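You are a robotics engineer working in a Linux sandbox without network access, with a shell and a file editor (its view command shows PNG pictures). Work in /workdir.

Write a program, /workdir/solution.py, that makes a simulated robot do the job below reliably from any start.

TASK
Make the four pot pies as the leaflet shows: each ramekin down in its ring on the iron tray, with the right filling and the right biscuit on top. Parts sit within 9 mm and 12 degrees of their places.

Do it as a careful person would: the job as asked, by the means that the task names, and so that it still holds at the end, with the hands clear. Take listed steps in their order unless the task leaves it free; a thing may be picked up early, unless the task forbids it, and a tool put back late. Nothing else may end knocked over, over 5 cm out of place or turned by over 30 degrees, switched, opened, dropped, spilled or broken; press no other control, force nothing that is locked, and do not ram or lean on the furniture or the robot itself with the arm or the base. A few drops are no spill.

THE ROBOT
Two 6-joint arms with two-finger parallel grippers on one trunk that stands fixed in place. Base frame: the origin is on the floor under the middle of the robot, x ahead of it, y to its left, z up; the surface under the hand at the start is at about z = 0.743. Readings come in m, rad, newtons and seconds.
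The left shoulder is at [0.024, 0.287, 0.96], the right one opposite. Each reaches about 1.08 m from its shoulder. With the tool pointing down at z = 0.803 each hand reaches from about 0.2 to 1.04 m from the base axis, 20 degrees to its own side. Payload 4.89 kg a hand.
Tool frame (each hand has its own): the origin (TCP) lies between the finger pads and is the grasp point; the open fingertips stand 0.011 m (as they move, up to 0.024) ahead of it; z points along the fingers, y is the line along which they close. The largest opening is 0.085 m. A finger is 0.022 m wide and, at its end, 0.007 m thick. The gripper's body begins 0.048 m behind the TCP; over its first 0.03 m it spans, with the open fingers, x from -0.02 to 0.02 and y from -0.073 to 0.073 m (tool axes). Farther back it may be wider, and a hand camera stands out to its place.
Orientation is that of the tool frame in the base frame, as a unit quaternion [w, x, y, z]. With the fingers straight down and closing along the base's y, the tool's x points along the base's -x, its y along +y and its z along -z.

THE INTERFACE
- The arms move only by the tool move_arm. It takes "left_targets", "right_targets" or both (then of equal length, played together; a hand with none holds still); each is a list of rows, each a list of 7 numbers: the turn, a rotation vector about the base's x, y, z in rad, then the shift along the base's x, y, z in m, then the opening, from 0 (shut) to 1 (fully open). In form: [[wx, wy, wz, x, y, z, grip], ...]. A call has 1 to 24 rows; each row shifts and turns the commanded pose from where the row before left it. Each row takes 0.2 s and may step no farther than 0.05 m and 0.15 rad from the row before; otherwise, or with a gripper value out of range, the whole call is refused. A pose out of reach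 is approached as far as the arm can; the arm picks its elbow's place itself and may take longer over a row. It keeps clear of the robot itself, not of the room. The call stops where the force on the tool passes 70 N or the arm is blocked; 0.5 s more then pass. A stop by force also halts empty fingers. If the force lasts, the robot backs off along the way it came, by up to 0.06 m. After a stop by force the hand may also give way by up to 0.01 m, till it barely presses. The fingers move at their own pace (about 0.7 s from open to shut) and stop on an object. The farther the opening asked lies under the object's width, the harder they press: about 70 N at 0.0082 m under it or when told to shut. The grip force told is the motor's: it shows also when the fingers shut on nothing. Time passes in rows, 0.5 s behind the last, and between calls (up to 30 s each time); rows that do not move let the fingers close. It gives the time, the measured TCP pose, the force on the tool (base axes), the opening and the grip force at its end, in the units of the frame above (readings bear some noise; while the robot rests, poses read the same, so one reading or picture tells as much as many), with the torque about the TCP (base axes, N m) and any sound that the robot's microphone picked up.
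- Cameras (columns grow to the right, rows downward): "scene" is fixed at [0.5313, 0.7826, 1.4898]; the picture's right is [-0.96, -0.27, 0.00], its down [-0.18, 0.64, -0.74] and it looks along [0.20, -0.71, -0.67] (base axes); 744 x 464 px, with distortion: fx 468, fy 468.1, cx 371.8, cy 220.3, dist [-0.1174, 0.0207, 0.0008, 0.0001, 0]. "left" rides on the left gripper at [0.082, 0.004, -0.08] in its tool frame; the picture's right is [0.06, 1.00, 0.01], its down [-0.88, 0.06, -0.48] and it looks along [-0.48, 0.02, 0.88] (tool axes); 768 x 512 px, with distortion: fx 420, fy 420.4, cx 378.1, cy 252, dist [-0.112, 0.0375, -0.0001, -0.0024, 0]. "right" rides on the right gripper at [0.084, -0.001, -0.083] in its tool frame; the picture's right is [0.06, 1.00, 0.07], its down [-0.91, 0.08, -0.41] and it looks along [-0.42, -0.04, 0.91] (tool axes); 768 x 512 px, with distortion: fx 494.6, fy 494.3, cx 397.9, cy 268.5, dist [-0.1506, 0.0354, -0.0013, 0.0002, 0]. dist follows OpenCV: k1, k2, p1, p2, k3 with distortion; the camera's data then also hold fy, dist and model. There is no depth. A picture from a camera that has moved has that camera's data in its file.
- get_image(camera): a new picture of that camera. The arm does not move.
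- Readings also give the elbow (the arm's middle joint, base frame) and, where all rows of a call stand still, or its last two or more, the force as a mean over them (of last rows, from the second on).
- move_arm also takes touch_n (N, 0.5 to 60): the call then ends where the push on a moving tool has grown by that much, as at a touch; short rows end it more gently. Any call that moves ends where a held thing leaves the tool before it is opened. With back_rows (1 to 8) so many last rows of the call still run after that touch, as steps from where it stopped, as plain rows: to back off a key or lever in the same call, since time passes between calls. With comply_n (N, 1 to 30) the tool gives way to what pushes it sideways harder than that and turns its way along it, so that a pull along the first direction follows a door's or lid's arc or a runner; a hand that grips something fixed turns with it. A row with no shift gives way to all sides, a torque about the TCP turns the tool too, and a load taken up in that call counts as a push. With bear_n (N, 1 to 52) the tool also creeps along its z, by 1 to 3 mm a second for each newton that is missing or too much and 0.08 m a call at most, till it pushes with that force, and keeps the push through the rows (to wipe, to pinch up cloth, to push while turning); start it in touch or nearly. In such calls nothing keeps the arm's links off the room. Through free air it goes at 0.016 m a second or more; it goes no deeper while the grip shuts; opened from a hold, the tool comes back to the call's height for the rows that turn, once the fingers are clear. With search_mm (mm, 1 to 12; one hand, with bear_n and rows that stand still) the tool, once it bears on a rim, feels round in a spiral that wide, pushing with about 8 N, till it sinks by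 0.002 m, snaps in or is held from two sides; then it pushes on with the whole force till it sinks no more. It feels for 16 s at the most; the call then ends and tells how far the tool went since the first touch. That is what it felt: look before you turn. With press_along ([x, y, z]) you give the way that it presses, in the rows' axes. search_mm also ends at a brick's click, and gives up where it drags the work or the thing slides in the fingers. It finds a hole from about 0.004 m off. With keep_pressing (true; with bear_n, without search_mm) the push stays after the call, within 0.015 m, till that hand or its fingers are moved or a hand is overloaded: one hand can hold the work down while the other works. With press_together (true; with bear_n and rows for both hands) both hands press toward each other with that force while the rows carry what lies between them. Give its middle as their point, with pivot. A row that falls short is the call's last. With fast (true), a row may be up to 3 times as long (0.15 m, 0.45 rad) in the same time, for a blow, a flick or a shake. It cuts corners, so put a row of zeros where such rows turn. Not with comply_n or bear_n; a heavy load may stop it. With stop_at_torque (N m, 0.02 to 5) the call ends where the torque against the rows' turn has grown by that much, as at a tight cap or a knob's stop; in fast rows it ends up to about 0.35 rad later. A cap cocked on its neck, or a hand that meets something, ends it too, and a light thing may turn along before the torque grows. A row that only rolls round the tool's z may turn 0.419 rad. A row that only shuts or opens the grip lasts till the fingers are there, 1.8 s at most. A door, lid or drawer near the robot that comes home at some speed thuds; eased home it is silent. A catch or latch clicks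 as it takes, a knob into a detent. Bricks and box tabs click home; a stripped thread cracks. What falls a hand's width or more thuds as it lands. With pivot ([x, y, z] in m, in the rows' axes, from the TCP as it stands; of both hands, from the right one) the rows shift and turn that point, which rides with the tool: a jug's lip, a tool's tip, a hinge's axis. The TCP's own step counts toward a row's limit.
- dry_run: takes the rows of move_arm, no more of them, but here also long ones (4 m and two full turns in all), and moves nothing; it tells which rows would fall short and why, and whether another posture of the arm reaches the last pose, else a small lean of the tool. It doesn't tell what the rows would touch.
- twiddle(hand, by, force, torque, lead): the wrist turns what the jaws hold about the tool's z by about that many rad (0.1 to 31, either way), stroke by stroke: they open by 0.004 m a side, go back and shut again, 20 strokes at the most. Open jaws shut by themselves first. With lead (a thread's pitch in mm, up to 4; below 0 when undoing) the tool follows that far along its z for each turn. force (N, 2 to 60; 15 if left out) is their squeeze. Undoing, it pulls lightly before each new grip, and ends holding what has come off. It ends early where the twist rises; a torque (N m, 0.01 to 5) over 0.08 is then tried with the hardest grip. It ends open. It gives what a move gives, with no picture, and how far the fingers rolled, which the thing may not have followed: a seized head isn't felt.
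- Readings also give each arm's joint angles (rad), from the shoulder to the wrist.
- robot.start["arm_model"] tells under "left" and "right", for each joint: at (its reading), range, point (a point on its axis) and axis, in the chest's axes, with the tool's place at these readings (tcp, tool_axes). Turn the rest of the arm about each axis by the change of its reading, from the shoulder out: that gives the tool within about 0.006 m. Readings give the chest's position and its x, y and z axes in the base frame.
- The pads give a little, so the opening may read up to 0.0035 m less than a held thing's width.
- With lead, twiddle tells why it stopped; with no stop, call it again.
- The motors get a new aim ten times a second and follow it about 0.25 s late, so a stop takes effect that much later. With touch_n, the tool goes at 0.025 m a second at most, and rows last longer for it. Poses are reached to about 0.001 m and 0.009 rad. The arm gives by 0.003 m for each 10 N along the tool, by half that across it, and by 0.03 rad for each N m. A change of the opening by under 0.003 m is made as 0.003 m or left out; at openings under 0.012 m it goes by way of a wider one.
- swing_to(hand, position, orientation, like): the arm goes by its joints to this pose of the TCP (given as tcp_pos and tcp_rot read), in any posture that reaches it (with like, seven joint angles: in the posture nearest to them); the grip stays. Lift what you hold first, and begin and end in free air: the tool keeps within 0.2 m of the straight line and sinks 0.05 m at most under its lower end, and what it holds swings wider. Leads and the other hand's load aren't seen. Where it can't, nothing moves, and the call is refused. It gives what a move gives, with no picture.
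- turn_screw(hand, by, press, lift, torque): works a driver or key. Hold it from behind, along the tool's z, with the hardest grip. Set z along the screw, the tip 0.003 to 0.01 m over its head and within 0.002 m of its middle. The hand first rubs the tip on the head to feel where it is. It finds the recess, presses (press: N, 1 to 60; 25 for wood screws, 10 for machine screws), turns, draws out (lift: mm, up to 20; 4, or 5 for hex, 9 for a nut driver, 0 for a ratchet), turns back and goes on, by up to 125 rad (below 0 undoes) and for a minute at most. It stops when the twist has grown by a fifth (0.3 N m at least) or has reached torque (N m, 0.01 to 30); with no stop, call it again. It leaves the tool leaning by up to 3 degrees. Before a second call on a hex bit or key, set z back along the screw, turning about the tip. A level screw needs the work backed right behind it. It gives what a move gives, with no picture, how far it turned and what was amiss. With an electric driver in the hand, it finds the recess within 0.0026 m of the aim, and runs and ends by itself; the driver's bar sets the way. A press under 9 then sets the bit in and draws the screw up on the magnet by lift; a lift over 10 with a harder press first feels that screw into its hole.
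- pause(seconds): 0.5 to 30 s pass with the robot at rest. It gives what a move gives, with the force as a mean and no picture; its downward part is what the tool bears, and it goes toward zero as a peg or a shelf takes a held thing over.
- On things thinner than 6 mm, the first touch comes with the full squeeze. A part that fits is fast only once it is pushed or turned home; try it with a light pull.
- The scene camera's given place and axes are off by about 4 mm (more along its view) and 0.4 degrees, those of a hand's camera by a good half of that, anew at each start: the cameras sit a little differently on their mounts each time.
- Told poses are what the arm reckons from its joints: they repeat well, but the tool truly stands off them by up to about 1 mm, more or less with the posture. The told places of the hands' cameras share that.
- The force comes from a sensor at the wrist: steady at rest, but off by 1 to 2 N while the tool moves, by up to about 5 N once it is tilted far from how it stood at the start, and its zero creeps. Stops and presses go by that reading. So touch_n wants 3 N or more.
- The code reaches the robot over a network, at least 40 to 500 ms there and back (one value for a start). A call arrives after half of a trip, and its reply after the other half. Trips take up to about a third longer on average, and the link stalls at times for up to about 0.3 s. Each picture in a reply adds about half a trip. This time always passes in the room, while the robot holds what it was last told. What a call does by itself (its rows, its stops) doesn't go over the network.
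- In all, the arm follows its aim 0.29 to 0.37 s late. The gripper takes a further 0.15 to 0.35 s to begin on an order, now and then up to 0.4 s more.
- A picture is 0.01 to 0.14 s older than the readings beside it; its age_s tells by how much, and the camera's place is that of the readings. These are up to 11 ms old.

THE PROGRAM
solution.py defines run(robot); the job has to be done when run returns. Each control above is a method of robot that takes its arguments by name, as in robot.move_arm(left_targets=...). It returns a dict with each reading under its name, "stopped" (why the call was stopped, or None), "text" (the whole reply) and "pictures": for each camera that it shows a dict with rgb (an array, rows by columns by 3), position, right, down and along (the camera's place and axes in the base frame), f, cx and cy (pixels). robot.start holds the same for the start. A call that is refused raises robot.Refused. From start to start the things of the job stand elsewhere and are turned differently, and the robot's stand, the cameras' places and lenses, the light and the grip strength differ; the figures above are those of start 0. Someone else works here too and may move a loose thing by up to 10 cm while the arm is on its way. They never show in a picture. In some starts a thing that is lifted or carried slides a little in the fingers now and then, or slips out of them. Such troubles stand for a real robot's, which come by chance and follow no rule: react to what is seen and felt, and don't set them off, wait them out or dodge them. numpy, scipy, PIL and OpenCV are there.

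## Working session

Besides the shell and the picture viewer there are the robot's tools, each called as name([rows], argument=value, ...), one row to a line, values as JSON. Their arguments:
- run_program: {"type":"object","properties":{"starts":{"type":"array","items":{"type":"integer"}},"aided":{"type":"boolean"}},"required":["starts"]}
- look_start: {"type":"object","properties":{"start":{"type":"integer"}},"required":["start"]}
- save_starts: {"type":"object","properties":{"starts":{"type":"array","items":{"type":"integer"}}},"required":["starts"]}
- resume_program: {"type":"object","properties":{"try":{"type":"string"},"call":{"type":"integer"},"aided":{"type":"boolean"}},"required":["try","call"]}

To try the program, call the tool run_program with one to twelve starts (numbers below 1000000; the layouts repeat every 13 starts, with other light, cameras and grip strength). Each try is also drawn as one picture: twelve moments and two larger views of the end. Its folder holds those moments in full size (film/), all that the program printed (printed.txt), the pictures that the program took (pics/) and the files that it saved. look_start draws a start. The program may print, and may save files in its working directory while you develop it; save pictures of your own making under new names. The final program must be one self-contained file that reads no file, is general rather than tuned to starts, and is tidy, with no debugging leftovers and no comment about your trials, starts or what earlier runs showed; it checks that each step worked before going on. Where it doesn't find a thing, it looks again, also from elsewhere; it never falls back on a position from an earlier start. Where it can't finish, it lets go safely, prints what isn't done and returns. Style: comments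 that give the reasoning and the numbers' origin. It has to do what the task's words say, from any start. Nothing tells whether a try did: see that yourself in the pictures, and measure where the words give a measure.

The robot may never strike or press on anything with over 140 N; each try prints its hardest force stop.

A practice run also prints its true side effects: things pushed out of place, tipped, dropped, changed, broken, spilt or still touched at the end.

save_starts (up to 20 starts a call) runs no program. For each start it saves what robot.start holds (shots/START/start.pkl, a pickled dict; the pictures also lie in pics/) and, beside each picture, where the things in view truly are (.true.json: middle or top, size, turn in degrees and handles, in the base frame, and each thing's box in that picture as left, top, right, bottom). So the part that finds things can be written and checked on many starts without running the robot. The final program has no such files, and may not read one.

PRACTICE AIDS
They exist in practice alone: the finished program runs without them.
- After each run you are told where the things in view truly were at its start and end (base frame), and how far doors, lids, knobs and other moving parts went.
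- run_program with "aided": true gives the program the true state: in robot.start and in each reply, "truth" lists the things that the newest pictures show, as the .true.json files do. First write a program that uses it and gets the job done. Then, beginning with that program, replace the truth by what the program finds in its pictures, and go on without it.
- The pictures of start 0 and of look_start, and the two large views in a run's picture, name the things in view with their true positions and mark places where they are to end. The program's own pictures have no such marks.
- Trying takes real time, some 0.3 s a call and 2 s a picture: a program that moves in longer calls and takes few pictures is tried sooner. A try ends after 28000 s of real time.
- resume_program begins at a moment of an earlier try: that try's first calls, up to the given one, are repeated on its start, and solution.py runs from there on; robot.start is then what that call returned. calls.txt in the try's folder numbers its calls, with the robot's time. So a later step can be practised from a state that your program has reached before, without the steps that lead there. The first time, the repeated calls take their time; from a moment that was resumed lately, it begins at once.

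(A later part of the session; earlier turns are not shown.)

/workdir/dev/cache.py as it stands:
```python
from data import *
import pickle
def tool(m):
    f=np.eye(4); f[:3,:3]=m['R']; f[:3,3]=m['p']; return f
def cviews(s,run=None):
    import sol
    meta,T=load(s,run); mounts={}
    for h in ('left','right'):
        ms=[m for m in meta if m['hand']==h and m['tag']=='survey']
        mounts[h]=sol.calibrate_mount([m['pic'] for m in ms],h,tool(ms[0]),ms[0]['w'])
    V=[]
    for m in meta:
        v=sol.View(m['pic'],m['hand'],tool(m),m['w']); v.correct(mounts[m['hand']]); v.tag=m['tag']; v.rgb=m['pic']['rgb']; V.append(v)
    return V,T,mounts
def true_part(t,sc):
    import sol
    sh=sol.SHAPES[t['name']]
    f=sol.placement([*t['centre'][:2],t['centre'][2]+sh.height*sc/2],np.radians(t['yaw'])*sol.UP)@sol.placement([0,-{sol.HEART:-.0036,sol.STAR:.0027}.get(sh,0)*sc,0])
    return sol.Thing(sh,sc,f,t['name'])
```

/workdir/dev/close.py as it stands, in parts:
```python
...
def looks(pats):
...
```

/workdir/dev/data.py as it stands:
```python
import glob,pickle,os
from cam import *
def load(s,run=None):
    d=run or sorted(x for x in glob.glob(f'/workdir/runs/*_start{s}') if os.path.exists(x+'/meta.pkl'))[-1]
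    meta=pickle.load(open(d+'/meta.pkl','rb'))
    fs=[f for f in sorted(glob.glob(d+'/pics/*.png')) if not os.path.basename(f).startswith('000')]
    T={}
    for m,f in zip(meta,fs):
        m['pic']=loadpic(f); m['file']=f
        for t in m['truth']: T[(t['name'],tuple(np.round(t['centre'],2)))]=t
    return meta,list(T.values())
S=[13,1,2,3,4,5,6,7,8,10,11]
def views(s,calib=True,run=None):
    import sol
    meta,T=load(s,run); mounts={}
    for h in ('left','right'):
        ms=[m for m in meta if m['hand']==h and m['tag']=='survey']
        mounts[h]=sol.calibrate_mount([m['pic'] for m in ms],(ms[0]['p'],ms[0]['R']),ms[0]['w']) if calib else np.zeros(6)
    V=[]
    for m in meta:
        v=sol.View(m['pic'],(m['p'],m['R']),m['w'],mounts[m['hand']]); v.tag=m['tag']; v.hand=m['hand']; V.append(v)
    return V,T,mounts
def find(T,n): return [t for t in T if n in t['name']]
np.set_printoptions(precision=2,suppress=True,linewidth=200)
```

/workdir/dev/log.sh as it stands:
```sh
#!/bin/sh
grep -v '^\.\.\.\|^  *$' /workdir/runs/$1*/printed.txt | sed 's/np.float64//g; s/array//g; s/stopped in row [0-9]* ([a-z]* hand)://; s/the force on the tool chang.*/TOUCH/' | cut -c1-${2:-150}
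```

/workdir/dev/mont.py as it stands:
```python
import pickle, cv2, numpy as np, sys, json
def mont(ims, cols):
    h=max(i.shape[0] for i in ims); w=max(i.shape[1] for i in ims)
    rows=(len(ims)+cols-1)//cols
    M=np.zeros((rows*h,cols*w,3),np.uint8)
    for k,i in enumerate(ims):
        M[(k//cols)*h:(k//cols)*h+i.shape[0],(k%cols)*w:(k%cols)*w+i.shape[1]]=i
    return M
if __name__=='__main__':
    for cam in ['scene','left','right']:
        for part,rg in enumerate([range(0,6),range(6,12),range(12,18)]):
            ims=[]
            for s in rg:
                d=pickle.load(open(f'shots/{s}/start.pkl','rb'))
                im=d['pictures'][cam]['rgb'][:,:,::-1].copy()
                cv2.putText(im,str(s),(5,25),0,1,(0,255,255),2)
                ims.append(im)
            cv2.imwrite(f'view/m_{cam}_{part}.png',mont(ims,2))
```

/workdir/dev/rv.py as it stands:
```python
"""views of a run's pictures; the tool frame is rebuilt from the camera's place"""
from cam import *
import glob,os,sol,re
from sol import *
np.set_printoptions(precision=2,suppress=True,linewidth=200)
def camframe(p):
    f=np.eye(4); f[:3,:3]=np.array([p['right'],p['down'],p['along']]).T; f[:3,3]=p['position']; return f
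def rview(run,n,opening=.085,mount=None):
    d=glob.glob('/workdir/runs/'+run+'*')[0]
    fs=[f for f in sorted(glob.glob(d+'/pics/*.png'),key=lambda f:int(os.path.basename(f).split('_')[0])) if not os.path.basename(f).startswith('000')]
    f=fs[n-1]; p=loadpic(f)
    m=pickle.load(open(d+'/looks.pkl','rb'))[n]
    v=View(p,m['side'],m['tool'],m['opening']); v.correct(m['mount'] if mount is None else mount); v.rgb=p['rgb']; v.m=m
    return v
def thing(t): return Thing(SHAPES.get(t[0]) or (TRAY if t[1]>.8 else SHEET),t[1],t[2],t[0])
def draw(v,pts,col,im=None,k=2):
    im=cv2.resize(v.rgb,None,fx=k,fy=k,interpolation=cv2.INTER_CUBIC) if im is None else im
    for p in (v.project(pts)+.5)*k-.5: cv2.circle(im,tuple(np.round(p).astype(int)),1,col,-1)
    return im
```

```bash
cd /workdir; dev/log.sh 017_start36 140; tail -5 runs/017_start36/printed.txt | cut -c1-300
```

```text
survey the tray (([827.8, 104.1, 730.2]), (-68.4), (1.099)) 12 [([ 2.3,  1.3, -2.8]), ([0.3, 2.4, 2. ])]
recipe 30 [('wr', 0), ('wr', 0), ('rr', 0), ('br', 0), ('gf', 0), ('gf', 0), ('vf', 0), ('vf', 0), ('rb', 0), ('rb', 0), ('hb', 0), ('sb', 0
t 149 call 66 plan white ramekin [873.5 385.3 774.3] ('left', (0.02), ([15.,  4.,  0.]), ([21.6]))
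   conf 31 [ 0.1 -0.1  1. ] yaw 0.0 sl 0.4 sup 0.97 
   load pic 33 [0. 0. 0.] yaw 0.0 sl 0.5 sup 0.97 F 91.0 w 5.9
   follow [-0.   0.6 11.9] [ 0.3  0.4 -0. ] [-0.1 -0.6 -0.8]  TOUCH
   conf 34 [ 1.1  0.8 -0. ] yaw 0.0 sl 0.3 sup 0.97 
t 176 call 80 plan white ramekin [709.8 393.1 774.2] ('left', (0.02), ([60., -4.,  0.]), ([66.6]))
   conf 35 [-0.3  0.1  1. ] yaw -0.0 sl 0.3 sup 0.98 
   load pic 37 [ 0.3  2.3 -0.1] yaw -1.0 sl 0.6 sup 1.00 F 91.2 w 5.6
   follow [ 0.5  0.2 11.8] [-0.  -0.   0.2] [ 0.5 -0.8  0.8]  TOUCH
   conf 38 [ 0.7  0.2 -0.3] yaw 0.0 sl 0.4 sup 0.98 
t 207 call 95 plan red ramekin [643.5 540.6 774.6] ('left', (0.03), ([75., -4.,  0.]), ([81.6]))
   conf 39 [-0.2  0.1  0.3] yaw 0.0 sl 0.1 sup 0.98 
   conf 40 [ 3.6  5.4 -2.5] yaw 0.0 sl 3.2 sup 0.76 
Looking again, because the red ramekin didn't come up with the hand.
around 44 [606.  550.3] 12 [('blue ramekin', ([784.8, 530.3, 774.9]), 1), ('red ramekin', ([622.3, 548.8, 774.5]), 1)]
t 240 call 113 plan red ramekin [622.3 548.8 774.5] ('left', (0.01), ([30.,  4.,  0.]), ([36.6]))
   conf 45 [-0.1 -0.2  0.5] yaw -0.0 sl 0.2 sup 1.00 
   conf 46 [ 4.6  3.6 -5.9] yaw 0.0 sl 3.5 sup 0.78 
Looking again, because the red ramekin didn't come up with the hand.
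around 50 [641.7 515.3] 12 [('blue ramekin', ([784.8, 530.3, 774.9]), 1), ('red ramekin', ([627. , 539.6, 775.1]), 1)]
t 272 call 130 plan red ramekin [627.  539.6 775.1] ('left', (0.01), ([15.,  4.,  0.]), ([21.6]))
   conf 51 [ 0.1 -0.1 -0.2] yaw -0.0 sl 0.2 sup 0.98 
   load pic 53 [0. 0. 0.] yaw 0.0 sl 0.2 sup 0.98 F 90.5 w 5.6
   follow [-0.4  0.3 11.1] [ 0.1  0.1 -0.1] [ 0.2 -0.4 -1.1]  TOUCH
   conf 54 [-0.2  0.  -0.1] yaw 0.0 sl 0.3 sup 0.94 
t 304 call 144 plan blue ramekin [784.8 530.3 774.9] ('left', (0.03), ([-0.,  4.,  0.]), ([-8.4]))
   conf 55 [-0.  -0.5  0.2] yaw -0.0 sl 0.1 sup 1.00 
   load pic 57 [0. 0. 0.] yaw 0.0 sl 0.5 sup 1.00 F 90.7 w 5.9
   follow [ 0.1 -0.7 11.7] [-0.2 -0.1 -0. ] [-0.5 -0.6  0.9]  TOUCH
   conf 58 [ 0.5 -1.  -0.3] yaw 0.0 sl 0.1 sup 1.00 
t 339 call 159 plan gravy filling [ 865.8 -111.7  768. ] ('left', (0.37), ([-45.,   0.,  20.]), ([-38.4]))
   conf 59 [ 0.3 -0.6 -0. ] yaw 0.0 sl 0.8 sup 0.91 
   grip under 3.7 read 4.4 F 6.4
   load pic 61 [-0.3  1.5 -1.9] yaw 0.5 sl 0.6 sup 0.97 F 5.1 w 55.6
   conf 62 [ 3.8 -1.1 -0.3] yaw 0.0 sl 0.9 sup 0.97 
t 365 call 173 plan gravy filling [ 980.1 -236.7  767.8] ('right', (0.43), ([-15.,   0.,  20.]), ([21.6]))
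   conf 63 [ 0.6 -1.   0.1] yaw 0.0 sl 1.2 sup 0.97 
   grip under 3.7 read 4.4 F 6.2
   load pic 65 [0. 0. 0.] yaw 0.0 sl 0.8 sup 0.97 F 5.2 w 56.0
   conf 66 [-0.1 -1.   0. ] yaw 0.0 sl 2.1 sup 0.94 
t 401 call 190 plan vegetable filling [ 760.9 -129.8  767.4] ('right', (0.06), ([15.,  0.,  0.]), ([21.6]))
   conf 67 [ 0.3 -1.2 -0.1] yaw -0.0 sl 3.1 sup 0.97 
   grip under 4.6 read 5.1 F 7.5
   load pic 69 [0. 0. 0.] yaw 0.0 sl 0.3 sup 0.97 F 5.9 w 55.3
   conf 70 [1.  0.8 0. ] yaw 0.0 sl 2.7 sup 0.94 
t 433 call 206 plan vegetable filling [ 835.4 -339.9  767.1] ('right', (0.03), ([30.,  0.,  0.]), ([36.6]))
   conf 71 [ 0.2 -0.1  0.2] yaw 0.0 sl 0.3 sup 0.99 
   grip under 3.7 read 3.4 F 3.6
   load pic 73 [0. 0. 0.] yaw 0.0 sl 0.8 sup 0.99 F 2.9 w 57.0
   conf 74 [-0.7  1.9  0. ] yaw 0.0 sl 2.5 sup 0.91 
t 462 call 221 plan round biscuit [ 952.4 -147.3  757.6] ('right', (0.54), ([30.,  0., 30.]), ([36.6]))
   conf 75 [1.5 0.4 0.2] yaw -0.0 sl 2.7 sup 0.79 
   grip under 0.6 read -0.6 F 5.7
   load pic 77 [0. 0. 0.] yaw 0.0 sl 0.4 sup 0.79 F 4.9 w 59.2
   conf 78 [-0.6 -0.4  0.2] yaw 0.0 sl 2.3 sup 0.77 
t 495 call 238 plan round biscuit [ 851.8 -206.2  758. ] ('right', (0.4), ([30.,  0., 20.]), ([36.6]))
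   conf 79 [ 0.8  0.2 -0. ] yaw -0.0 sl 1.5 sup 0.84 
   grip under 0.9 read 0.2 F 4.9
   load pic 81 [0. 0. 0.] yaw 0.0 sl 0.6 sup 0.84 F 5.2 w 58.4
   conf 82 [ 0.7 -0.6  0.1] yaw 0.0 sl 1.0 sup 0.87 
t 529 call 256 plan heart biscuit [ 701.1 -248.9  749. ] ('right', (0.21), ([43.9, -0. ,  0. ]), ([-68.4]))
   conf 83 [-0.3 -1.2  1.3] yaw 0.1 sl 0.4 sup 1.00 
   grip under 0.3 read -0.5 F 4.1
   load pic 85 [0. 0. 0.] yaw 0.0 sl 0.5 sup 1.00 F 4.0 w 56.0
   conf 86 [-0.2  0.8  0.2] yaw 0.8 sl 0.2 sup 1.00 
t 557 call 270 plan star biscuit [ 808.1 -422.8  748.2] ('right', (0.19), ([-94.5,   0. ,   0. ]), ([-104.4]))
   conf 87 [ 0.2 -0.2  1.2] yaw 0.2 sl 0.7 sup 0.97 
   grip under 1.2 read 0.2 F 4.8
   load pic 89 [0. 0. 0.] yaw 0.0 sl 0.4 sup 0.97 F 4.0 w 53.6
   conf 90 [ 1.4  0.6 -0.2] yaw 0.4 sl 0.6 sup 0.96 
around 94 [827.8 104.1] 12 []
The four pies are made.
cpu 48.077121025
   conf 90 [ 1.4  0.6 -0.2] yaw 0.4 sl 0.6 sup 0.96 
around 94 [827.8 104.1] 12 []
The four pies are made.
cpu 48.077121025
                                                                                                                                                                                                                                                                                                            
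```

View /workdir/runs/017_start36/film.png

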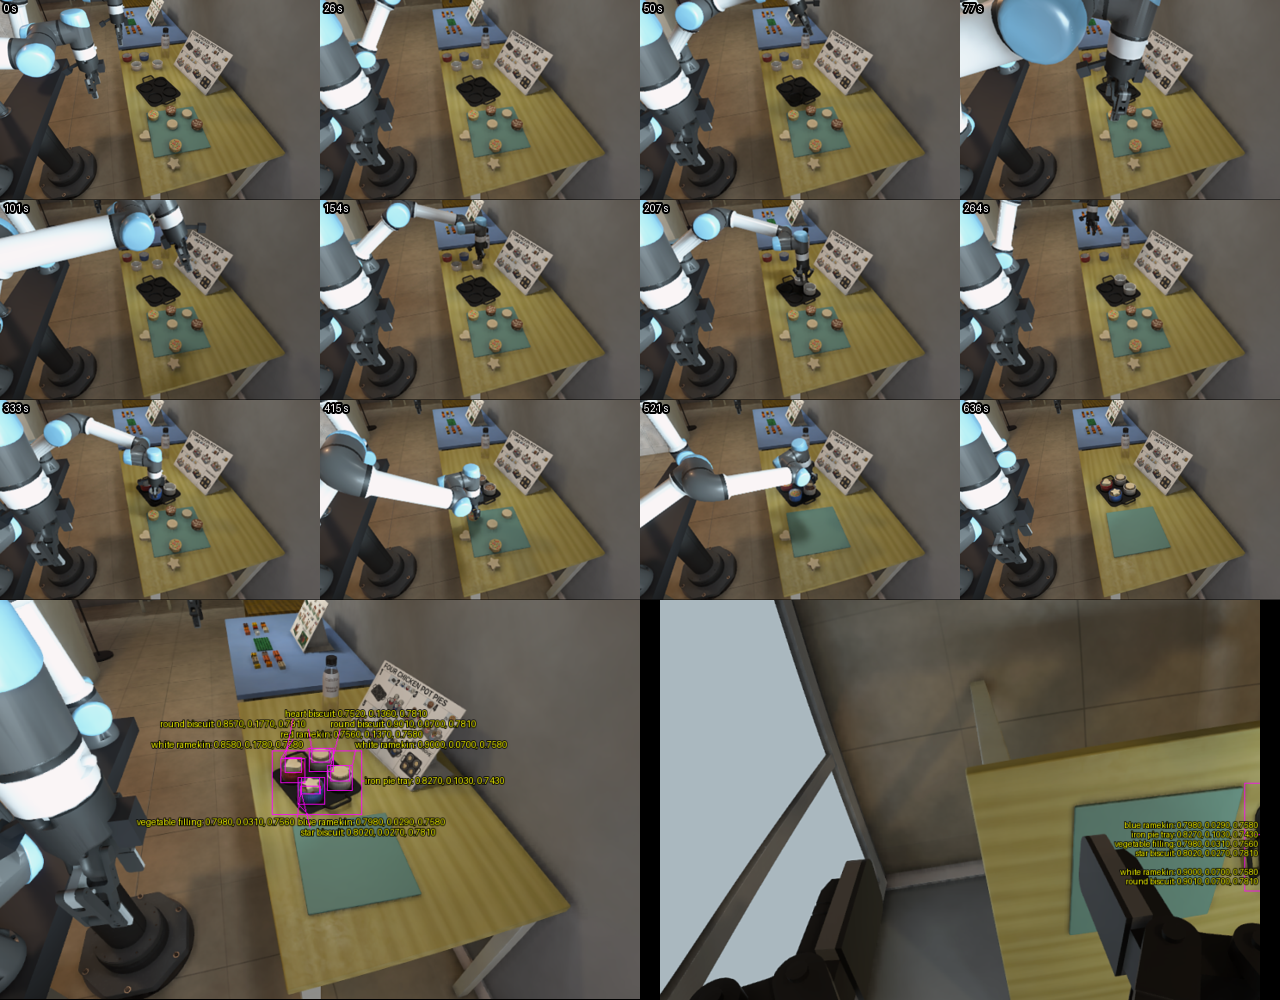

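```bash
cd /workdir/dev; cat pm.py; cat close.py; python pm.py 017_start36 39 40 45 46; python - <<'E'
import pickle,numpy as np
L=pickle.load(open('../runs/017_start36/looks.pkl','rb'))
for n in (39,40,41,45,46,47):
    print(n,[ (t['name'],np.round(t.get('centre',t.get('middle')),4)) for t in L[n]['truth'] if 'red' in t['name']], L[n]['opening'], L[n]['squeeze'])
E
```

```text
import sys,glob,cv2,numpy as np,os
d=glob.glob('/workdir/runs/'+sys.argv[1]+'*')[0]
fs=[f for f in sorted(glob.glob(d+'/pics/*.png'),key=lambda f:int(os.path.basename(f).split('_')[0])) if not os.path.basename(f).startswith('000')]
ims=[cv2.putText(cv2.imread(fs[int(n)-1]),n,(10,30),0,1,(0,255,255),2) for n in sys.argv[2:]]
c=2 if len(ims)<=4 else 3
while len(ims)%c: ims.append(ims[0]*0)
m=np.vstack([np.hstack(ims[i:i+c]) for i in range(0,len(ims),c)])
cv2.imwrite('/workdir/view/a.png',cv2.resize(m,None,fx=1400/m.shape[1],fy=1400/m.shape[1],interpolation=cv2.INTER_AREA))
"""close-range looks of aided runs, with the truth"""
from rv import *
def true_part(t,sc):
    sh=SHAPES[t['name']]
    f=placement([*t['centre'][:2],(t['centre'][2]+sum(t['foot_top_z']))/3+sh.height*sc/2 if t['tilt']<1 else t['centre'][2]+sh.height*sc/2],np.radians(t['yaw'])*UP)@placement([0,-{HEART:-.0036,STAR:.0027}.get(sh,0)*sc,0])
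    p=Thing(sh,sc,f,t['name']); p.tilt=t['tilt']; return p
def nearest_true(m,part,reach=.02):
    c=[true_part(t,part.scale) for t in m['truth'] if t['name']==part.name]
    c=[q for q in c if np.linalg.norm(q.position-part.position)<reach]
    if not c: return None
    q=c[0].facing(part.yaw); q.tilt=c[0].tilt; return q
def looks(pats):
    for d in sorted(x for p in pats for x in glob.glob('/workdir/runs/'+p+'*')):
        L=pickle.load(open(d+'/looks.pkl','rb')); seen=set()
        fs=[f for f in sorted(glob.glob(d+'/pics/*.png'),key=lambda f:int(os.path.basename(f).split('_')[0])) if not os.path.basename(f).startswith('000')]
        for n,m in L.items():
            if n=='tall' or not ('expect' in m or m['load']): continue
            key=(tuple(np.round(m['tool'][:3,3]/.03)),bool(m['load']),(m['load'] or m['expect'])[0])
            if key in seen: continue
            seen.add(key)
            def mk(n=n,m=m,fs=fs):
                p=loadpic(fs[n-1]); v=View(p,m['side'],m['tool'],m['opening']); v.correct(m['mount']); v.rgb=p['rgb']; return v
            tray=thing(m['tray'])
            if m['load']: kind='held'; e=thing(m['load']).moved_by(m['tool'])
            else:
                e=thing(m['expect']); kind='placed' if apart(e.position,tray.position)<.1 else 'pick'
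            yield d[-11:].replace('_start','/')+':%d'%n,kind,m,mk,e,tray
def report(E):
    for k in sorted(E):
        a=np.array([e[1:] for e in E[k]],float); w=np.argsort(a[:,-1])[:2]
        print(f'{k:16} n{len(a):3}',a.mean(0)[:-1].round(1),'sd',a.std(0)[:-1].round(1),'max',np.abs(a).max(0)[:-1].round(1),E[k][np.hypot(a[:,0],a[:,1]).argmax()][0],'sup',np.percentile(a[:,-1],[0,10,50]),E[k][w[0]][0])
def err(m,p,q,foot=False):
    """error along the camera's heading, across it, and up"""
    h=-m['tool'][:2,0]; h=h/np.linalg.norm(h); d=((p.position+p.foot)-(q.position+q.foot))*500
    return [d[:2]@h,d[:2]@[-h[1],h[0]],d[2],np.degrees(p.slant)-getattr(q,'tilt',0),p.support]
39 [('red ramekin', array([0.643, 0.54 , 0.753]))] 0.022 0.1
40 [('red ramekin', array([0.643, 0.541, 0.802]))] 0.0056 91.4
41 [('red ramekin', array([0.622, 0.548, 0.753]))] 0.0851 0.1
45 [('red ramekin', array([0.622, 0.548, 0.753]))] 0.0217 0.2
46 [('red ramekin', array([0.622, 0.548, 0.802]))] 0.0059 91.2
47 [('red ramekin', array([0.627, 0.539, 0.753]))] 0.0851 0.1
```

View /workdir/view/a.png

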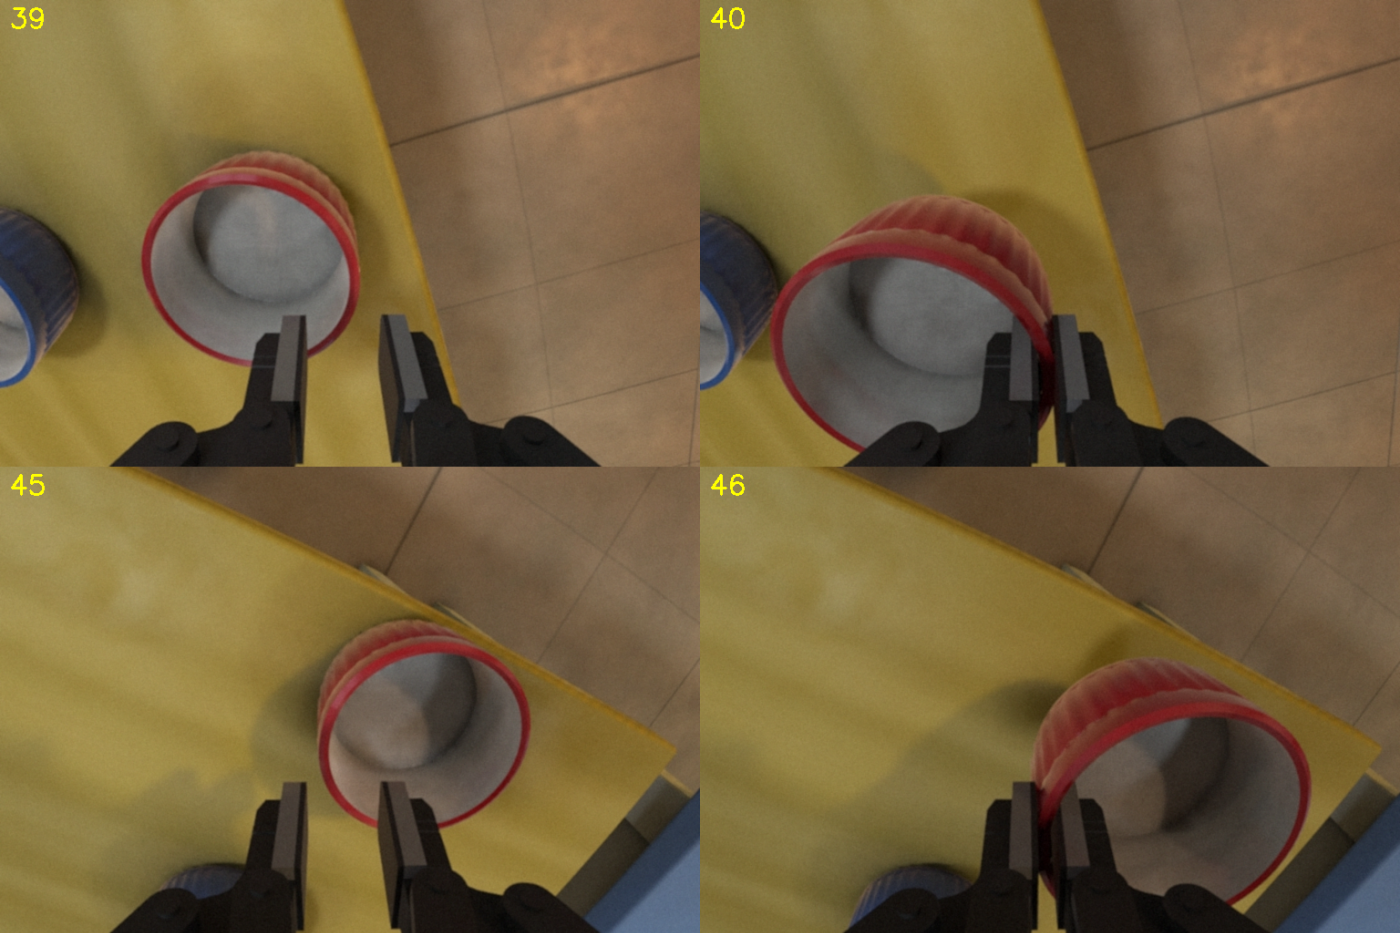

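```bash
cd /workdir; for r in runs/009* runs/010* runs/011* runs/017*; do echo "$r $(grep -m1 '^survey' $r/printed.txt | sed 's/np.float64//g; s/array//g' | cut -c1-70)"; grep -v '^\.\.\.' $r/printed.txt | awk '/ plan /{n=$0; sub(/.* plan /,"",n); sub(/ \[.*/,"",n)} /grip under/{printf "  %s u%s r%s F%s;", substr(n,1,1), $3,$5,$7} END{print ""}'; done; dev/log.sh 017_start35 | grep -v 'conf\|grip\|TOUCH' | cut -c1-120; dev/log.sh 017_start37 | grep -v 'conf\|grip\|TOUCH'| cut -c1-120
```

```text
runs/009_start14 survey (([752.2,  81.9, 737.7]), (-176.8), (1.045)) 12 [([-2.1,  0. , 
  g u4.5 r3.1 F4.3;  g u4.5 r3.1 F4.7;  g u4.5 r3.1 F4.6;  g u4.5 r3.1 F4.2;  g u4.5 r3.4 F4.2;  g u4.5 r3.1 F3.2;  g u4.5 r3.1 F3.9;  g u4.5 r3.1 F3.9;  g u4.5 r3.4 F3.8;  g u4.5 r4.4 F8.0;  g u4.5 r3.4 F4.4;  g u4.5 r3.1 F2.9;  g u4.5 r3.1 F4.3;  g u4.5 r3.1 F4.7;  g u4.5 r3.1 F4.4;  g u4.5 r3.1 F4.3;  g u4.5 r3.1 F4.3;  g u4.5 r2.8 F3.4;  g u4.5 r3.1 F3.6;  g u4.5 r2.8 F3.8;  v u4.5 r3.1 F4.3;  v u4.5 r3.1 F4.2;  r u0.8 r-0.0 F2.8;
runs/009_start15 survey (([829.2, -35.8, 732.1]), (-175.6), (1.027)) 12 [([ 2.2, -2.7, 

runs/009_start22 survey (([865.1, -61.9, 741. ]), (-108.7), (0.977)) 12 [([1.2, 0.8, 1.
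  v u4.5 r3.2 F3.6;  v u5.7 r4.6 F3.7;
runs/010_start26 survey (([847.9,   3.1, 743.9]), (-67.5), (1.0)) 12 [([0.4, 3. , 1.9])
  v u4.5 r3.3 F4.7;  g u4.5 r3.0 F3.1;  g u4.5 r3.0 F5.0;  v u4.5 r3.7 F5.7;  r u0.8 r-0.4 F4.8;  r u1.3 r0.3 F4.7;  h u0.8 r-0.3 F2.6;  s u0.8 r-0.3 F3.1;
runs/010_start27 survey (([753.6,  81.7, 738.2]), (-177.0), (1.045)) 12 [([-0. ,  1.7, 
  g u4.5 r3.5 F2.4;
runs/010_start28 survey (([829.1, -35.6, 731.5]), (-175.5), (1.029)) 12 [([-2.3,  1.5, 
  g u6.9 r5.8 F3.1;  v u4.5 r3.9 F2.2;  v u4.5 r3.4 F3.4;  g u4.5 r3.9 F2.2;  r u1.3 r0.3 F3.9;  r u0.8 r0.0 F2.8;  h u0.8 r-0.5 F2.4;  s u0.8 r-0.8 F3.5;
runs/010_start29 survey (([829.2, 101.5, 736.5]), (-81.7), (0.988)) 12 [([-0.1,  2.2, -
  v u6.9 r7.0 F3.2;  v u5.7 r7.0 F3.7;  g u5.7 r6.2 F2.8;  g u4.5 r4.7 F2.2;  r u0.8 r-0.1 F2.1;  r u0.8 r0.1 F2.1;  h u0.8 r-0.5 F5.4;  s u0.8 r0.1 F2.6;
runs/010_start30 survey (([722.8,  93. , 741.9]), (-87.2), (0.997)) 12 [([ 0.4, -0.6, -
  g u4.5 r2.4 F5.2;  g u6.9 r5.7 F3.5;  v u4.5 r4.0 F2.9;  v u6.9 r7.6 F4.1;  r u0.8 r-0.2 F2.3;  r u0.8 r-0.2 F2.6;  h u0.8 r-0.1 F2.5;  s u0.8 r0.0 F2.4;
runs/010_start38 survey (([ 841.6, -129.4,  737.6]), (-1.0), (1.107)) 12 [([-3.1,  2.4,
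  v u5.7 r8.3 F3.6;  v u10.5 r12.1 F5.1;  g u4.5 r5.1 F2.2;  g u5.7 r7.9 F3.3;  r u1.3 r0.1 F5.1;  r u1.3 r0.1 F4.4;  h u0.8 r0.1 F4.7;  s u1.3 r0.5 F3.5;
runs/011_start31 survey the tray (([767.4,  70.7, 733.1]), (-175.6), (0.96)) 12 [([-0. 

runs/011_start32 survey the tray (([730.3, 146.9, 747.5]), (-150.9), (1.056)) 12 [([ 1.
  g u3.7 r3.3 F2.2;  v u4.7 r4.6 F3.1;  v u3.7 r3.3 F2.2;  g u4.7 r5.3 F3.1;  r u0.8 r-0.5 F4.7;  r u2.8 r3.2 F0.1;
runs/011_start33 survey the tray (([843.9,  68.1, 738.9]), (-83.1), (1.11)) 12 [([3.8, 

runs/011_start34 survey the tray (([813.2,  13.3, 731.9]), (-164.8), (0.985)) 12 [([ 1.

runs/017_start35 survey the tray (([864.6, -61.4, 741.1]), (-108.7), (0.977)) 12 [([0.1
  v u3.7 r2.1 F3.0;  v u3.7 r2.5 F3.1;  g u3.7 r1.7 F2.6;  g u3.7 r2.5 F2.5;  g u4.6 r2.9 F3.0;  r u0.9 r0.1 F2.6;  r u0.9 r0.1 F2.0;  h u0.9 r-0.2 F1.8;  s u0.6 r-0.1 F2.0;
runs/017_start36 survey the tray (([827.8, 104.1, 730.2]), (-68.4), (1.099)) 12 [([ 2.3
  g u3.7 r4.4 F6.4;  g u3.7 r4.4 F6.2;  v u4.6 r5.1 F7.5;  v u3.7 r3.4 F3.6;  r u0.6 r-0.6 F5.7;  r u0.9 r0.2 F4.9;  h u0.3 r-0.5 F4.1;  s u1.2 r0.2 F4.8;
runs/017_start37 survey the tray (([812.6, 107.9, 732.2]), (-177.0), (1.004)) 12 [([ 2.
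  g u4.6 r5.2 F3.0;  g u4.6 r4.0 F2.5;  v u4.6 r5.6 F3.5;  v u6.4 r7.2 F4.4;  r u0.3 r-0.5 F1.7;  r u0.6 r-0.1 F2.7;  h u0.9 r-0.1 F2.9;  s u0.6 r0.1 F2.2;
survey the tray (([864.6, -61.4, 741.1]), (-108.7), (0.977)) 12 [([0.1, 0.5, 2.2]), ([ 0.4, -0. ,  4.4])]
recipe 30 [('wr', 0), ('wr', 0), ('rr', 0), ('br', 0), ('vf', 0), ('vf', 0), ('gf', 0), ('gf', 0), ('rb', 0), ('rb', 90)
t 137 call 66 plan white ramekin [985.8 153.2 780.6] ('left', (0.38), ([-45.,   4.,  20.]), ([-48.7]))
   load pic 33 [0. 0. 0.] yaw 0.0 sl 0.3 sup 0.99 F 27.0 w 6.4
t 162 call 80 plan white ramekin [1023.1  290.2  780.5] ('left', (0.44), ([-60.,   4.,  20.]), ([-78.7]))
   load pic 37 [0. 0. 0.] yaw 0.0 sl 0.8 sup 0.99 F 26.3 w 6.4
t 191 call 95 plan red ramekin [881.6 371.5 781. ] ('left', (0.03), ([-75.,   4.,   0.]), ([-78.7]))
   load pic 41 [0. 0. 0.] yaw 0.0 sl 0.1 sup 0.95 F 25.5 w 5.6
t 219 call 110 plan blue ramekin [ 986.6 -415.7  788.6] ('right', (0.04), ([75., -4.,  0.]), ([71.3]))
   load pic 45 [0. 0. 0.] yaw 0.0 sl 0.3 sup 0.97 F 25.4 w 5.2
t 257 call 127 plan vegetable filling [ 957.5 -313.6  774.7] ('right', (0.37), ([30.,  0., 20.]), ([26.3]))
   load pic 49 [0. 0. 0.] yaw 0.0 sl 0.2 sup 0.97 F 1.0 w 51.2
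t 284 call 141 plan vegetable filling [ 890.4 -331.5  774.9] ('right', (0.04), ([30.,  0.,  0.]), ([26.3]))
   load pic 53 [0. 0. 0.] yaw 0.0 sl 0.7 sup 0.99 F 2.3 w 51.2
t 308 call 155 plan gravy filling [815.  274.8 768.1] ('left', (0.05), ([15.,  0.,  0.]), ([11.3]))
   follow [-0.2 -0.4 -0.5] [ 0.2 -0.1 -0.2] [-0.7  0.6 -1.1]  the held thing left the tool; 
Looking again, because the gravy filling didn't come up with the hand.
around 59 [815.  275.4] 12 [('gravy filling', ([809.8, 276.5, 768.3]), 6)]
t 343 call 173 plan gravy filling [809.8 276.5 768.3] ('left', (0.03), ([15.,  0.,  0.]), ([11.3]))
   load pic 62 [0. 0. 0.] yaw 0.0 sl 0.3 sup 1.00 F 1.7 w 51.2
t 371 call 187 plan gravy filling [ 852.7 -401.5  775.3] ('right', (0.36), ([-60.,   0.,   0.]), ([-63.7]))
   load pic 66 [0. 0. 0.] yaw 0.0 sl 0.3 sup 0.96 F 2.5 w 50.8
t 407 call 205 plan round biscuit [ 785.3 -301.5  766. ] ('right', (0.4), ([60.,  0., 20.]), ([26.3]))
   load pic 70 [0. 0. 0.] yaw 0.0 sl 0.7 sup 0.93 F 2.3 w 52.0
t 443 call 224 plan round biscuit [ 833.8 -467.5  766.6] ('right', (0.05), ([30.,  0.,  0.]), ([26.3]))
   load pic 74 [0. 0. 0.] yaw 0.0 sl 0.4 sup 0.95 F 1.7 w 52.0
t 475 call 242 plan heart biscuit [ 790.6 -378.1  765.3] ('right', (0.09), ([119.9,   0. ,   0. ]), ([21.7]))
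   load pic 78 [0. 0. 0.] yaw 0.0 sl 0.2 sup 1.00 F 2.3 w 46.4
t 510 call 261 plan star biscuit [ 659.3 -385.5  757.1] ('right', (0.31), ([31.6,  0. ,  0. ]), ([-0.7]))
   load pic 82 [0. 0. 0.] yaw 0.0 sl 0.4 sup 0.94 F 2.0 w 48.0
around 87 [864.6 -61.4] 12 []
The four pies are made.
cpu 44.638130319
survey the tray (([812.6, 107.9, 732.2]), (-177.0), (1.004)) 12 [([ 2.2, -0.9, -3.5]), ([-0.5,  0.8,  1. ])]
recipe 30 [('wr', 0), ('wr', 0), ('rr', 0), ('br', 0), ('gf', 0), ('gf', 0), ('vf', 0), ('vf', 0), ('rb', 0), ('rb', 90)
t 135 call 66 plan white ramekin [909.3 380.7 772.9] ('left', (0.03), ([-0., -4.,  0.]), ([3.]))
   load pic 33 [0. 0. 0.] yaw 0.0 sl 0.5 sup 0.97 F 31.9 w 5.6
t 161 call 80 plan white ramekin [664.8 327.9 772.8] ('left', (0.02), ([-0.,  4.,  0.]), ([3.]))
   load pic 37 [0. 0. 0.] yaw 0.0 sl 0.5 sup 0.94 F 31.5 w 5.6
t 185 call 94 plan red ramekin [784.5 413.4 772.5] ('left', (0.02), ([-0., -4.,  0.]), ([3.]))
   load pic 41 [0. 0. 0.] yaw 0.0 sl 0.3 sup 1.00 F 31.6 w 5.6
t 210 call 108 plan blue ramekin [705.9 514.3 772.3] ('left', (0.02), ([ 0., -4.,  0.]), ([3.]))
   load pic 45 [0. 0. 0.] yaw 0.0 sl 0.6 sup 1.00 F 31.8 w 5.6
t 236 call 122 plan gravy filling [806.7 -63.7 767.1] ('left', (0.06), ([45.,  0.,  0.]), ([48.]))
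   load pic 49 [0. 0. 0.] yaw 0.0 sl 0.3 sup 0.97 F 2.4 w 49.6
t 261 call 138 plan gravy filling [1022.  -309.2  759.2] ('right', (0.4), ([15.,  0., 20.]), ([33.]))
   load pic 53 [-2.4 -1.4 -1.4] yaw 0.4 sl 1.4 sup 0.92 F 1.7 w 51.2
t 302 call 157 plan vegetable filling [ 720.  -106.5  765.7] ('left', (0.04), ([-45.,   0.,   0.]), ([-42.]))
   load pic 57 [-2.3  1.4  1.3] yaw -0.7 sl 1.9 sup 0.91 F 2.8 w 49.6
t 340 call 176 plan vegetable filling [ 819.2 -277.7  766.6] ('right', (0.21), ([45.,  0., 10.]), ([48.]))
   load pic 61 [0. 0. 0.] yaw 0.0 sl 0.2 sup 0.99 F 4.1 w 47.6
t 386 call 199 plan round biscuit [965.2 -96.5 749.8] ('right', (0.62), ([30.,  0., 20.]), ([33.]))
   load pic 65 [0. 0. 0.] yaw 0.0 sl 0.3 sup 0.84 F 1.3 w 54.0
t 409 call 213 plan round biscuit [ 816.3 -179.6  757.9] ('right', (0.02), ([45.,  0.,  0.]), ([48.]))
   load pic 69 [0. 0. 0.] yaw 0.0 sl 0.5 sup 0.97 F 2.0 w 53.6
t 434 call 229 plan heart biscuit [ 734.1 -190.5  756.7] ('left', (0.15), ([-29.6,   0. ,   0. ]), ([-127.4]))
   load pic 73 [0. 0. 0.] yaw 0.0 sl 0.5 sup 1.00 F 2.6 w 47.6
t 476 call 250 plan star biscuit [ 795.5 -409.3  748.4] ('right', (0.36), ([-42.6,   0. ,   0. ]), ([-69.]))
   load pic 77 [0. 0. 0.] yaw 0.0 sl 0.7 sup 0.97 F 2.0 w 49.1
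around 82 [812.6 107.9] 12 []
The four pies are made.
cpu 39.438187421
```

```bash
cd /workdir; ls shots; python - <<'E'
import json,glob
for s in range(13):
    out={}
    for f in glob.glob(f'shots/{s}/**/*.true.json',recursive=True):
        d=json.load(open(f)); d=d if isinstance(d,list) else d.get('things',d)
        for t in d:
            if 'tray' in t['name'] or 'leaf' in t['name']: out[t['name']]=(t.get('centre'),t.get('yaw'))
    print(s,out)
E
cat dev/t_sym.py | head -30; head -3 runs/017_start36/calls.txt | cut -c1-300
```

```text
0
1
10
11
12
13
14
15
16
17
18
19
2
3
4
5
6
7
8
9
0 {'iron pie tray': ([0.848, 0.003, 0.754], -68.0)}
1 {'iron pie tray': ([0.753, 0.082, 0.75], -177.0)}
2 {'iron pie tray': ([0.829, -0.036, 0.744], -176.0)}
3 {'iron pie tray': ([0.828, 0.102, 0.748], -82.0)}
4 {'iron pie tray': ([0.722, 0.093, 0.754], 93.0)}
5 {'iron pie tray': ([0.768, 0.071, 0.744], -176.0)}
6 {'iron pie tray': ([0.73, 0.147, 0.76], -151.0)}
7 {'iron pie tray': ([0.843, 0.068, 0.752], -83.0)}
8 {'iron pie tray': ([0.813, 0.013, 0.744], -165.0)}
9 {'iron pie tray': ([0.865, -0.062, 0.752], -109.0)}
10 {'iron pie tray': ([0.827, 0.103, 0.743], -68.0)}
11 {'iron pie tray': ([0.812, 0.107, 0.744], 3.0)}
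12 {'iron pie tray': ([0.842, -0.13, 0.75], 179.0)}
from cache import *
from sol import *
from mont import mont
acc=0;n=0
for s in S:
    V,T,mo=cviews(s); t=find(T,'tray')[0]; sc=t['size'][0]/0.291
    g=ground_grid([[-.16,-.12],[.1604,.1204]],0.005,.0005)*sc@rot_z(np.radians(t['yaw'])).T+[*t['centre'][:2],t['foot_top_z'][0]]
    for v in V:
        if apart(v.position,t['centre'])>.3 or v.tag not in('tray','survey'): continue
        px=v.project(g); im=sample(v.log,px).mean(2); ok=sample(v.clear,px,cv2.INTER_NEAREST)>0
        if ok[150:-150,80:-80].mean()<.5: continue
        im=im-np.median(im[150:-150,80:-80][ok[150:-150,80:-80]])
        acc=acc+im*ok; n=n+ok
m=(acc/np.maximum(n,1)).T
d=m-m[::-1,::-1]
save('a',np.vstack([np.clip(128+m*250,0,255),np.clip(128+d*500,0,255)]).astype(np.uint8))
# leaflets
ims=[]
for s in S[:6]:
    V,T,mo=cviews(s); t=find(T,'leaflet')[0]; print(s,t)
    v=[v for v in V if v.tag=='leaflet'][0]
    ims.append(v.rgb[::-1,::-1])
save('b',mont(ims,2))
1 4.5 s move_arm
2 7.4 s move_arm
3 7.7 s get_image
```

```bash
cd /workdir/dev; python - <<'E'
import json,glob,pickle,numpy as np
from cache import *
for s in S:
    V,T,mo=cviews(s); t=find(T,'tray')[0]; l=find(T,'leaflet')[0]
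    print(s%13,t['centre'][:2],t['yaw'],l.get('centre'),l.get('yaw'))
E
cat t_plan.py
```

```text
0 [0.848, 0.003] -68.0 [1.164, 0.081, 0.874] -85.0
1 [0.753, 0.082] -177.0 [1.044, 0.08, 0.862] -87.0
2 [0.829, -0.036] -176.0 [1.115, -0.23, 0.87] -94.0
3 [0.828, 0.102] -82.0 [1.122, 0.16, 0.872] -94.0
4 [0.722, 0.093] 93.0 [1.032, 0.143, 0.869] -89.0
5 [0.768, 0.071] -176.0 [1.13, 0.172, 0.876] -76.0
6 [0.73, 0.147] -151.0 [1.083, 0.15, 0.88] -80.0
7 [0.843, 0.068] -83.0 [1.181, 0.163, 0.883] -94.0
8 [0.813, 0.013] -165.0 [1.142, -0.035, 0.871] -74.0
10 [0.827, 0.103] -68.0 [1.157, 0.222, 0.862] -74.0
11 [0.812, 0.107] 3.0 [1.135, 0.066, 0.864] -89.0
from cache import *
from sol import *
import sys,time
class R:
    start={f'{s}_{k}':v for s,g in (('left',1),('right',-1)) for k,v in dict(tcp_rot=[0,0,1,0],tcp_pos=[.5,.52*g,1.15],grip_width=.085,gripper_force=0).items()}
F={0:'VGGV',7:'VGGV',2:'GVVG',6:'GVVG',3:'VVGG',8:'VVGG',12:'VVGG'}
for s in map(int,sys.argv[1:]):
    tr,P,L,tt=pickle.load(open('/tmp/scene%d.pkl'%s,'rb'))
    T=Table(); T.tray=tr.facing(-np.pi/2); T.parts=P; T.leaflet=L; T.tall=tt
    T.recipe=[(i,c+' ramekin',0.) for i,c in enumerate(['white','white','red','blue'])]+[(i,{'V':'vegetable','G':'gravy'}[c]+' filling',0.) for i,c in enumerate(F.get(s%13,'GGVV'))]+[(i,c+' biscuit',0.) for i,c in enumerate(['round','round','heart','star'])]
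    arms=[Arm(R,'left'),Arm(R,'right')]; out=[]; t0=time.time(); tr_=0
    while T.open_goals():
        goal=T.open_goals()[0]
        parts=sorted((p for p in T.loose() if p.name==goal.name),key=lambda p:apart(p.position,goal.position))
        for planner,part in itertools.product((T.plan,lambda a,p,g:T.plan_relay(a,p)),parts):
            if plan:=planner(arms,part,goal): break
        if not plan: out.append('STUCK '+goal.name); T.parts.remove(part); T.parts.append(goal); continue
        a=plan.arm; T.parts.remove(part)
        a.pose=a.pose_of(plan.part.frame@plan.hold); a.load=replace(plan.part,frame=np.linalg.inv(plan.hold)); a.asked_opening=plan.width
        g=raised(a.pose_of(plan.goal.frame@plan.hold),PLACE_HOVER); t1=time.time()
        r=route(a,g,T.route_posts()); tr_+=time.time()-t1; up=r[:,2].max()-a.pose[2]; a.pose=g; a.load=None
        relay=planner!=T.plan
        T.parts.append(plan.goal if relay else goal)
        out.append('%s%s%s:%s%+d c%.1f h%d'%('RELAY ' if relay else '',goal.name[0],goal.name.split()[1][0],a.side[0].upper(),round(np.degrees(g[5])),plan.cost-abs(g[5]),up*1000))
    print(s,'%.0fs %.0fs'%(time.time()-t0,tr_),' | '.join(out))
```

```bash
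cd /workdir/dev; cat t_ov.py; cat t_conf.py; cat t_neg.py; python t_ov.py 017/36:75 017/36:77 017/36:78 017/37:65
```

```text
from close import *
from mont import mont
import sys
ims=[]
for tag,kind,m,mk,e,tray in looks(sorted({a[:3] for a in sys.argv[1:]})):
    if tag not in sys.argv[1:]: continue
    q=nearest_true(m,e) or e; v=mk(); im=draw(v,q.edges()[:,0],(255,0,255)); draw(v,q.hull()[35:],(0,255,255),im)
    im[cv2.resize(v.clear,None,fx=2,fy=2)==0,2]+=40
    if kind=='held' and e.shape is not RAMEKIN:
        rim=min((thing(p) for p in m['parts'] if 'ramekin' in p[0]),key=lambda p:apart(p.position,e.position)); draw(v,rim.edges()[:,0],(255,255,0),im)
    c=(v.project((q.position+q.foot)/2)*2).astype(int); r=int(np.ptp(v.project(q.hull()),axis=0).max()*1.35)
    im=np.pad(im,((r,r),(r,r),(0,0)))[c[1]:c[1]+2*r,c[0]:c[0]+2*r]
    ims.append(cv2.putText(cv2.resize(im,(480,480),interpolation=cv2.INTER_AREA),tag+' t%d'%getattr(q,'tilt',-1),(5,20),0,.6,(255,255,0),2))
save('a',mont(ims,3))
from close import *
import sys
E={}
for tag,kind,m,mk,e,tray in looks(sys.argv[1:]):
    if kind=='held': continue
    q=nearest_true(m,e); v=mk(); nm=e.name.split()[-1] if 'ramekin' in e.name else e.name.split()[0]
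    h=confirmed(e,v)
    if q and h: E.setdefault(kind+' '+nm,[]).append([tag]+err(m,h,q))
    elif q: print('MISSED',tag,e.name)
    elif h: print('FALSE',tag,e.name,h.support)
report(E)
from close import *
import sys
rng=np.random.default_rng(0); E={}
def add(k,*x): E.setdefault(k,[]).append(x)
def off(lo,hi): return placement(heading(rng.uniform(0,7))*rng.uniform(lo,hi))
for tag,kind,m,mk,e,tray in looks(sys.argv[1:]):
    q=nearest_true(m,e)
    if not q: continue
    v=mk(); nm=e.name.split()[-1] if 'ramekin' in e.name else e.name.split()[0]
    if kind!='held':
        for _ in range(4):
            g=e.moved_by(off(.015,.06)); p=g.fitted([v],.006)
            if apart(p.position,q.position)>.005: add('neg '+kind+' '+nm,v.sees(p.edges()[:,0]).sum(),p.support)
    else:
        v.hide(e.hull())
        if e.shape is RAMEKIN:
            for p in m['parts']: v.hide(thing(p).hull())
            b=tray
        else: b=min((thing(p) for p in m['parts'] if 'ramekin' in p[0]),key=lambda p:apart(p.position,e.position))
        k='tray' if b is tray else 'rim'
        add('pos '+k,v.sees(b.edges()[:,0]).sum(),b.fitted([v],.003,rise=0,lean=0).support)
        for _ in range(6):
            g=b.moved_by(off(.012,.06)); add('neg '+k,v.sees(g.edges()[:,0]).sum(),g.fitted([v],.003,rise=0,lean=0).support)
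for k in sorted(E):
    a=np.array(E[k]); print(f'{k:22}',len(a),'n',np.percentile(a[:,0],[0,10,50]),'sup',np.percentile(a[a[:,0]>=30,1],[0,10,50,90,100]))
print(np.array(sorted(E['pos tray']))[:12].T)
```

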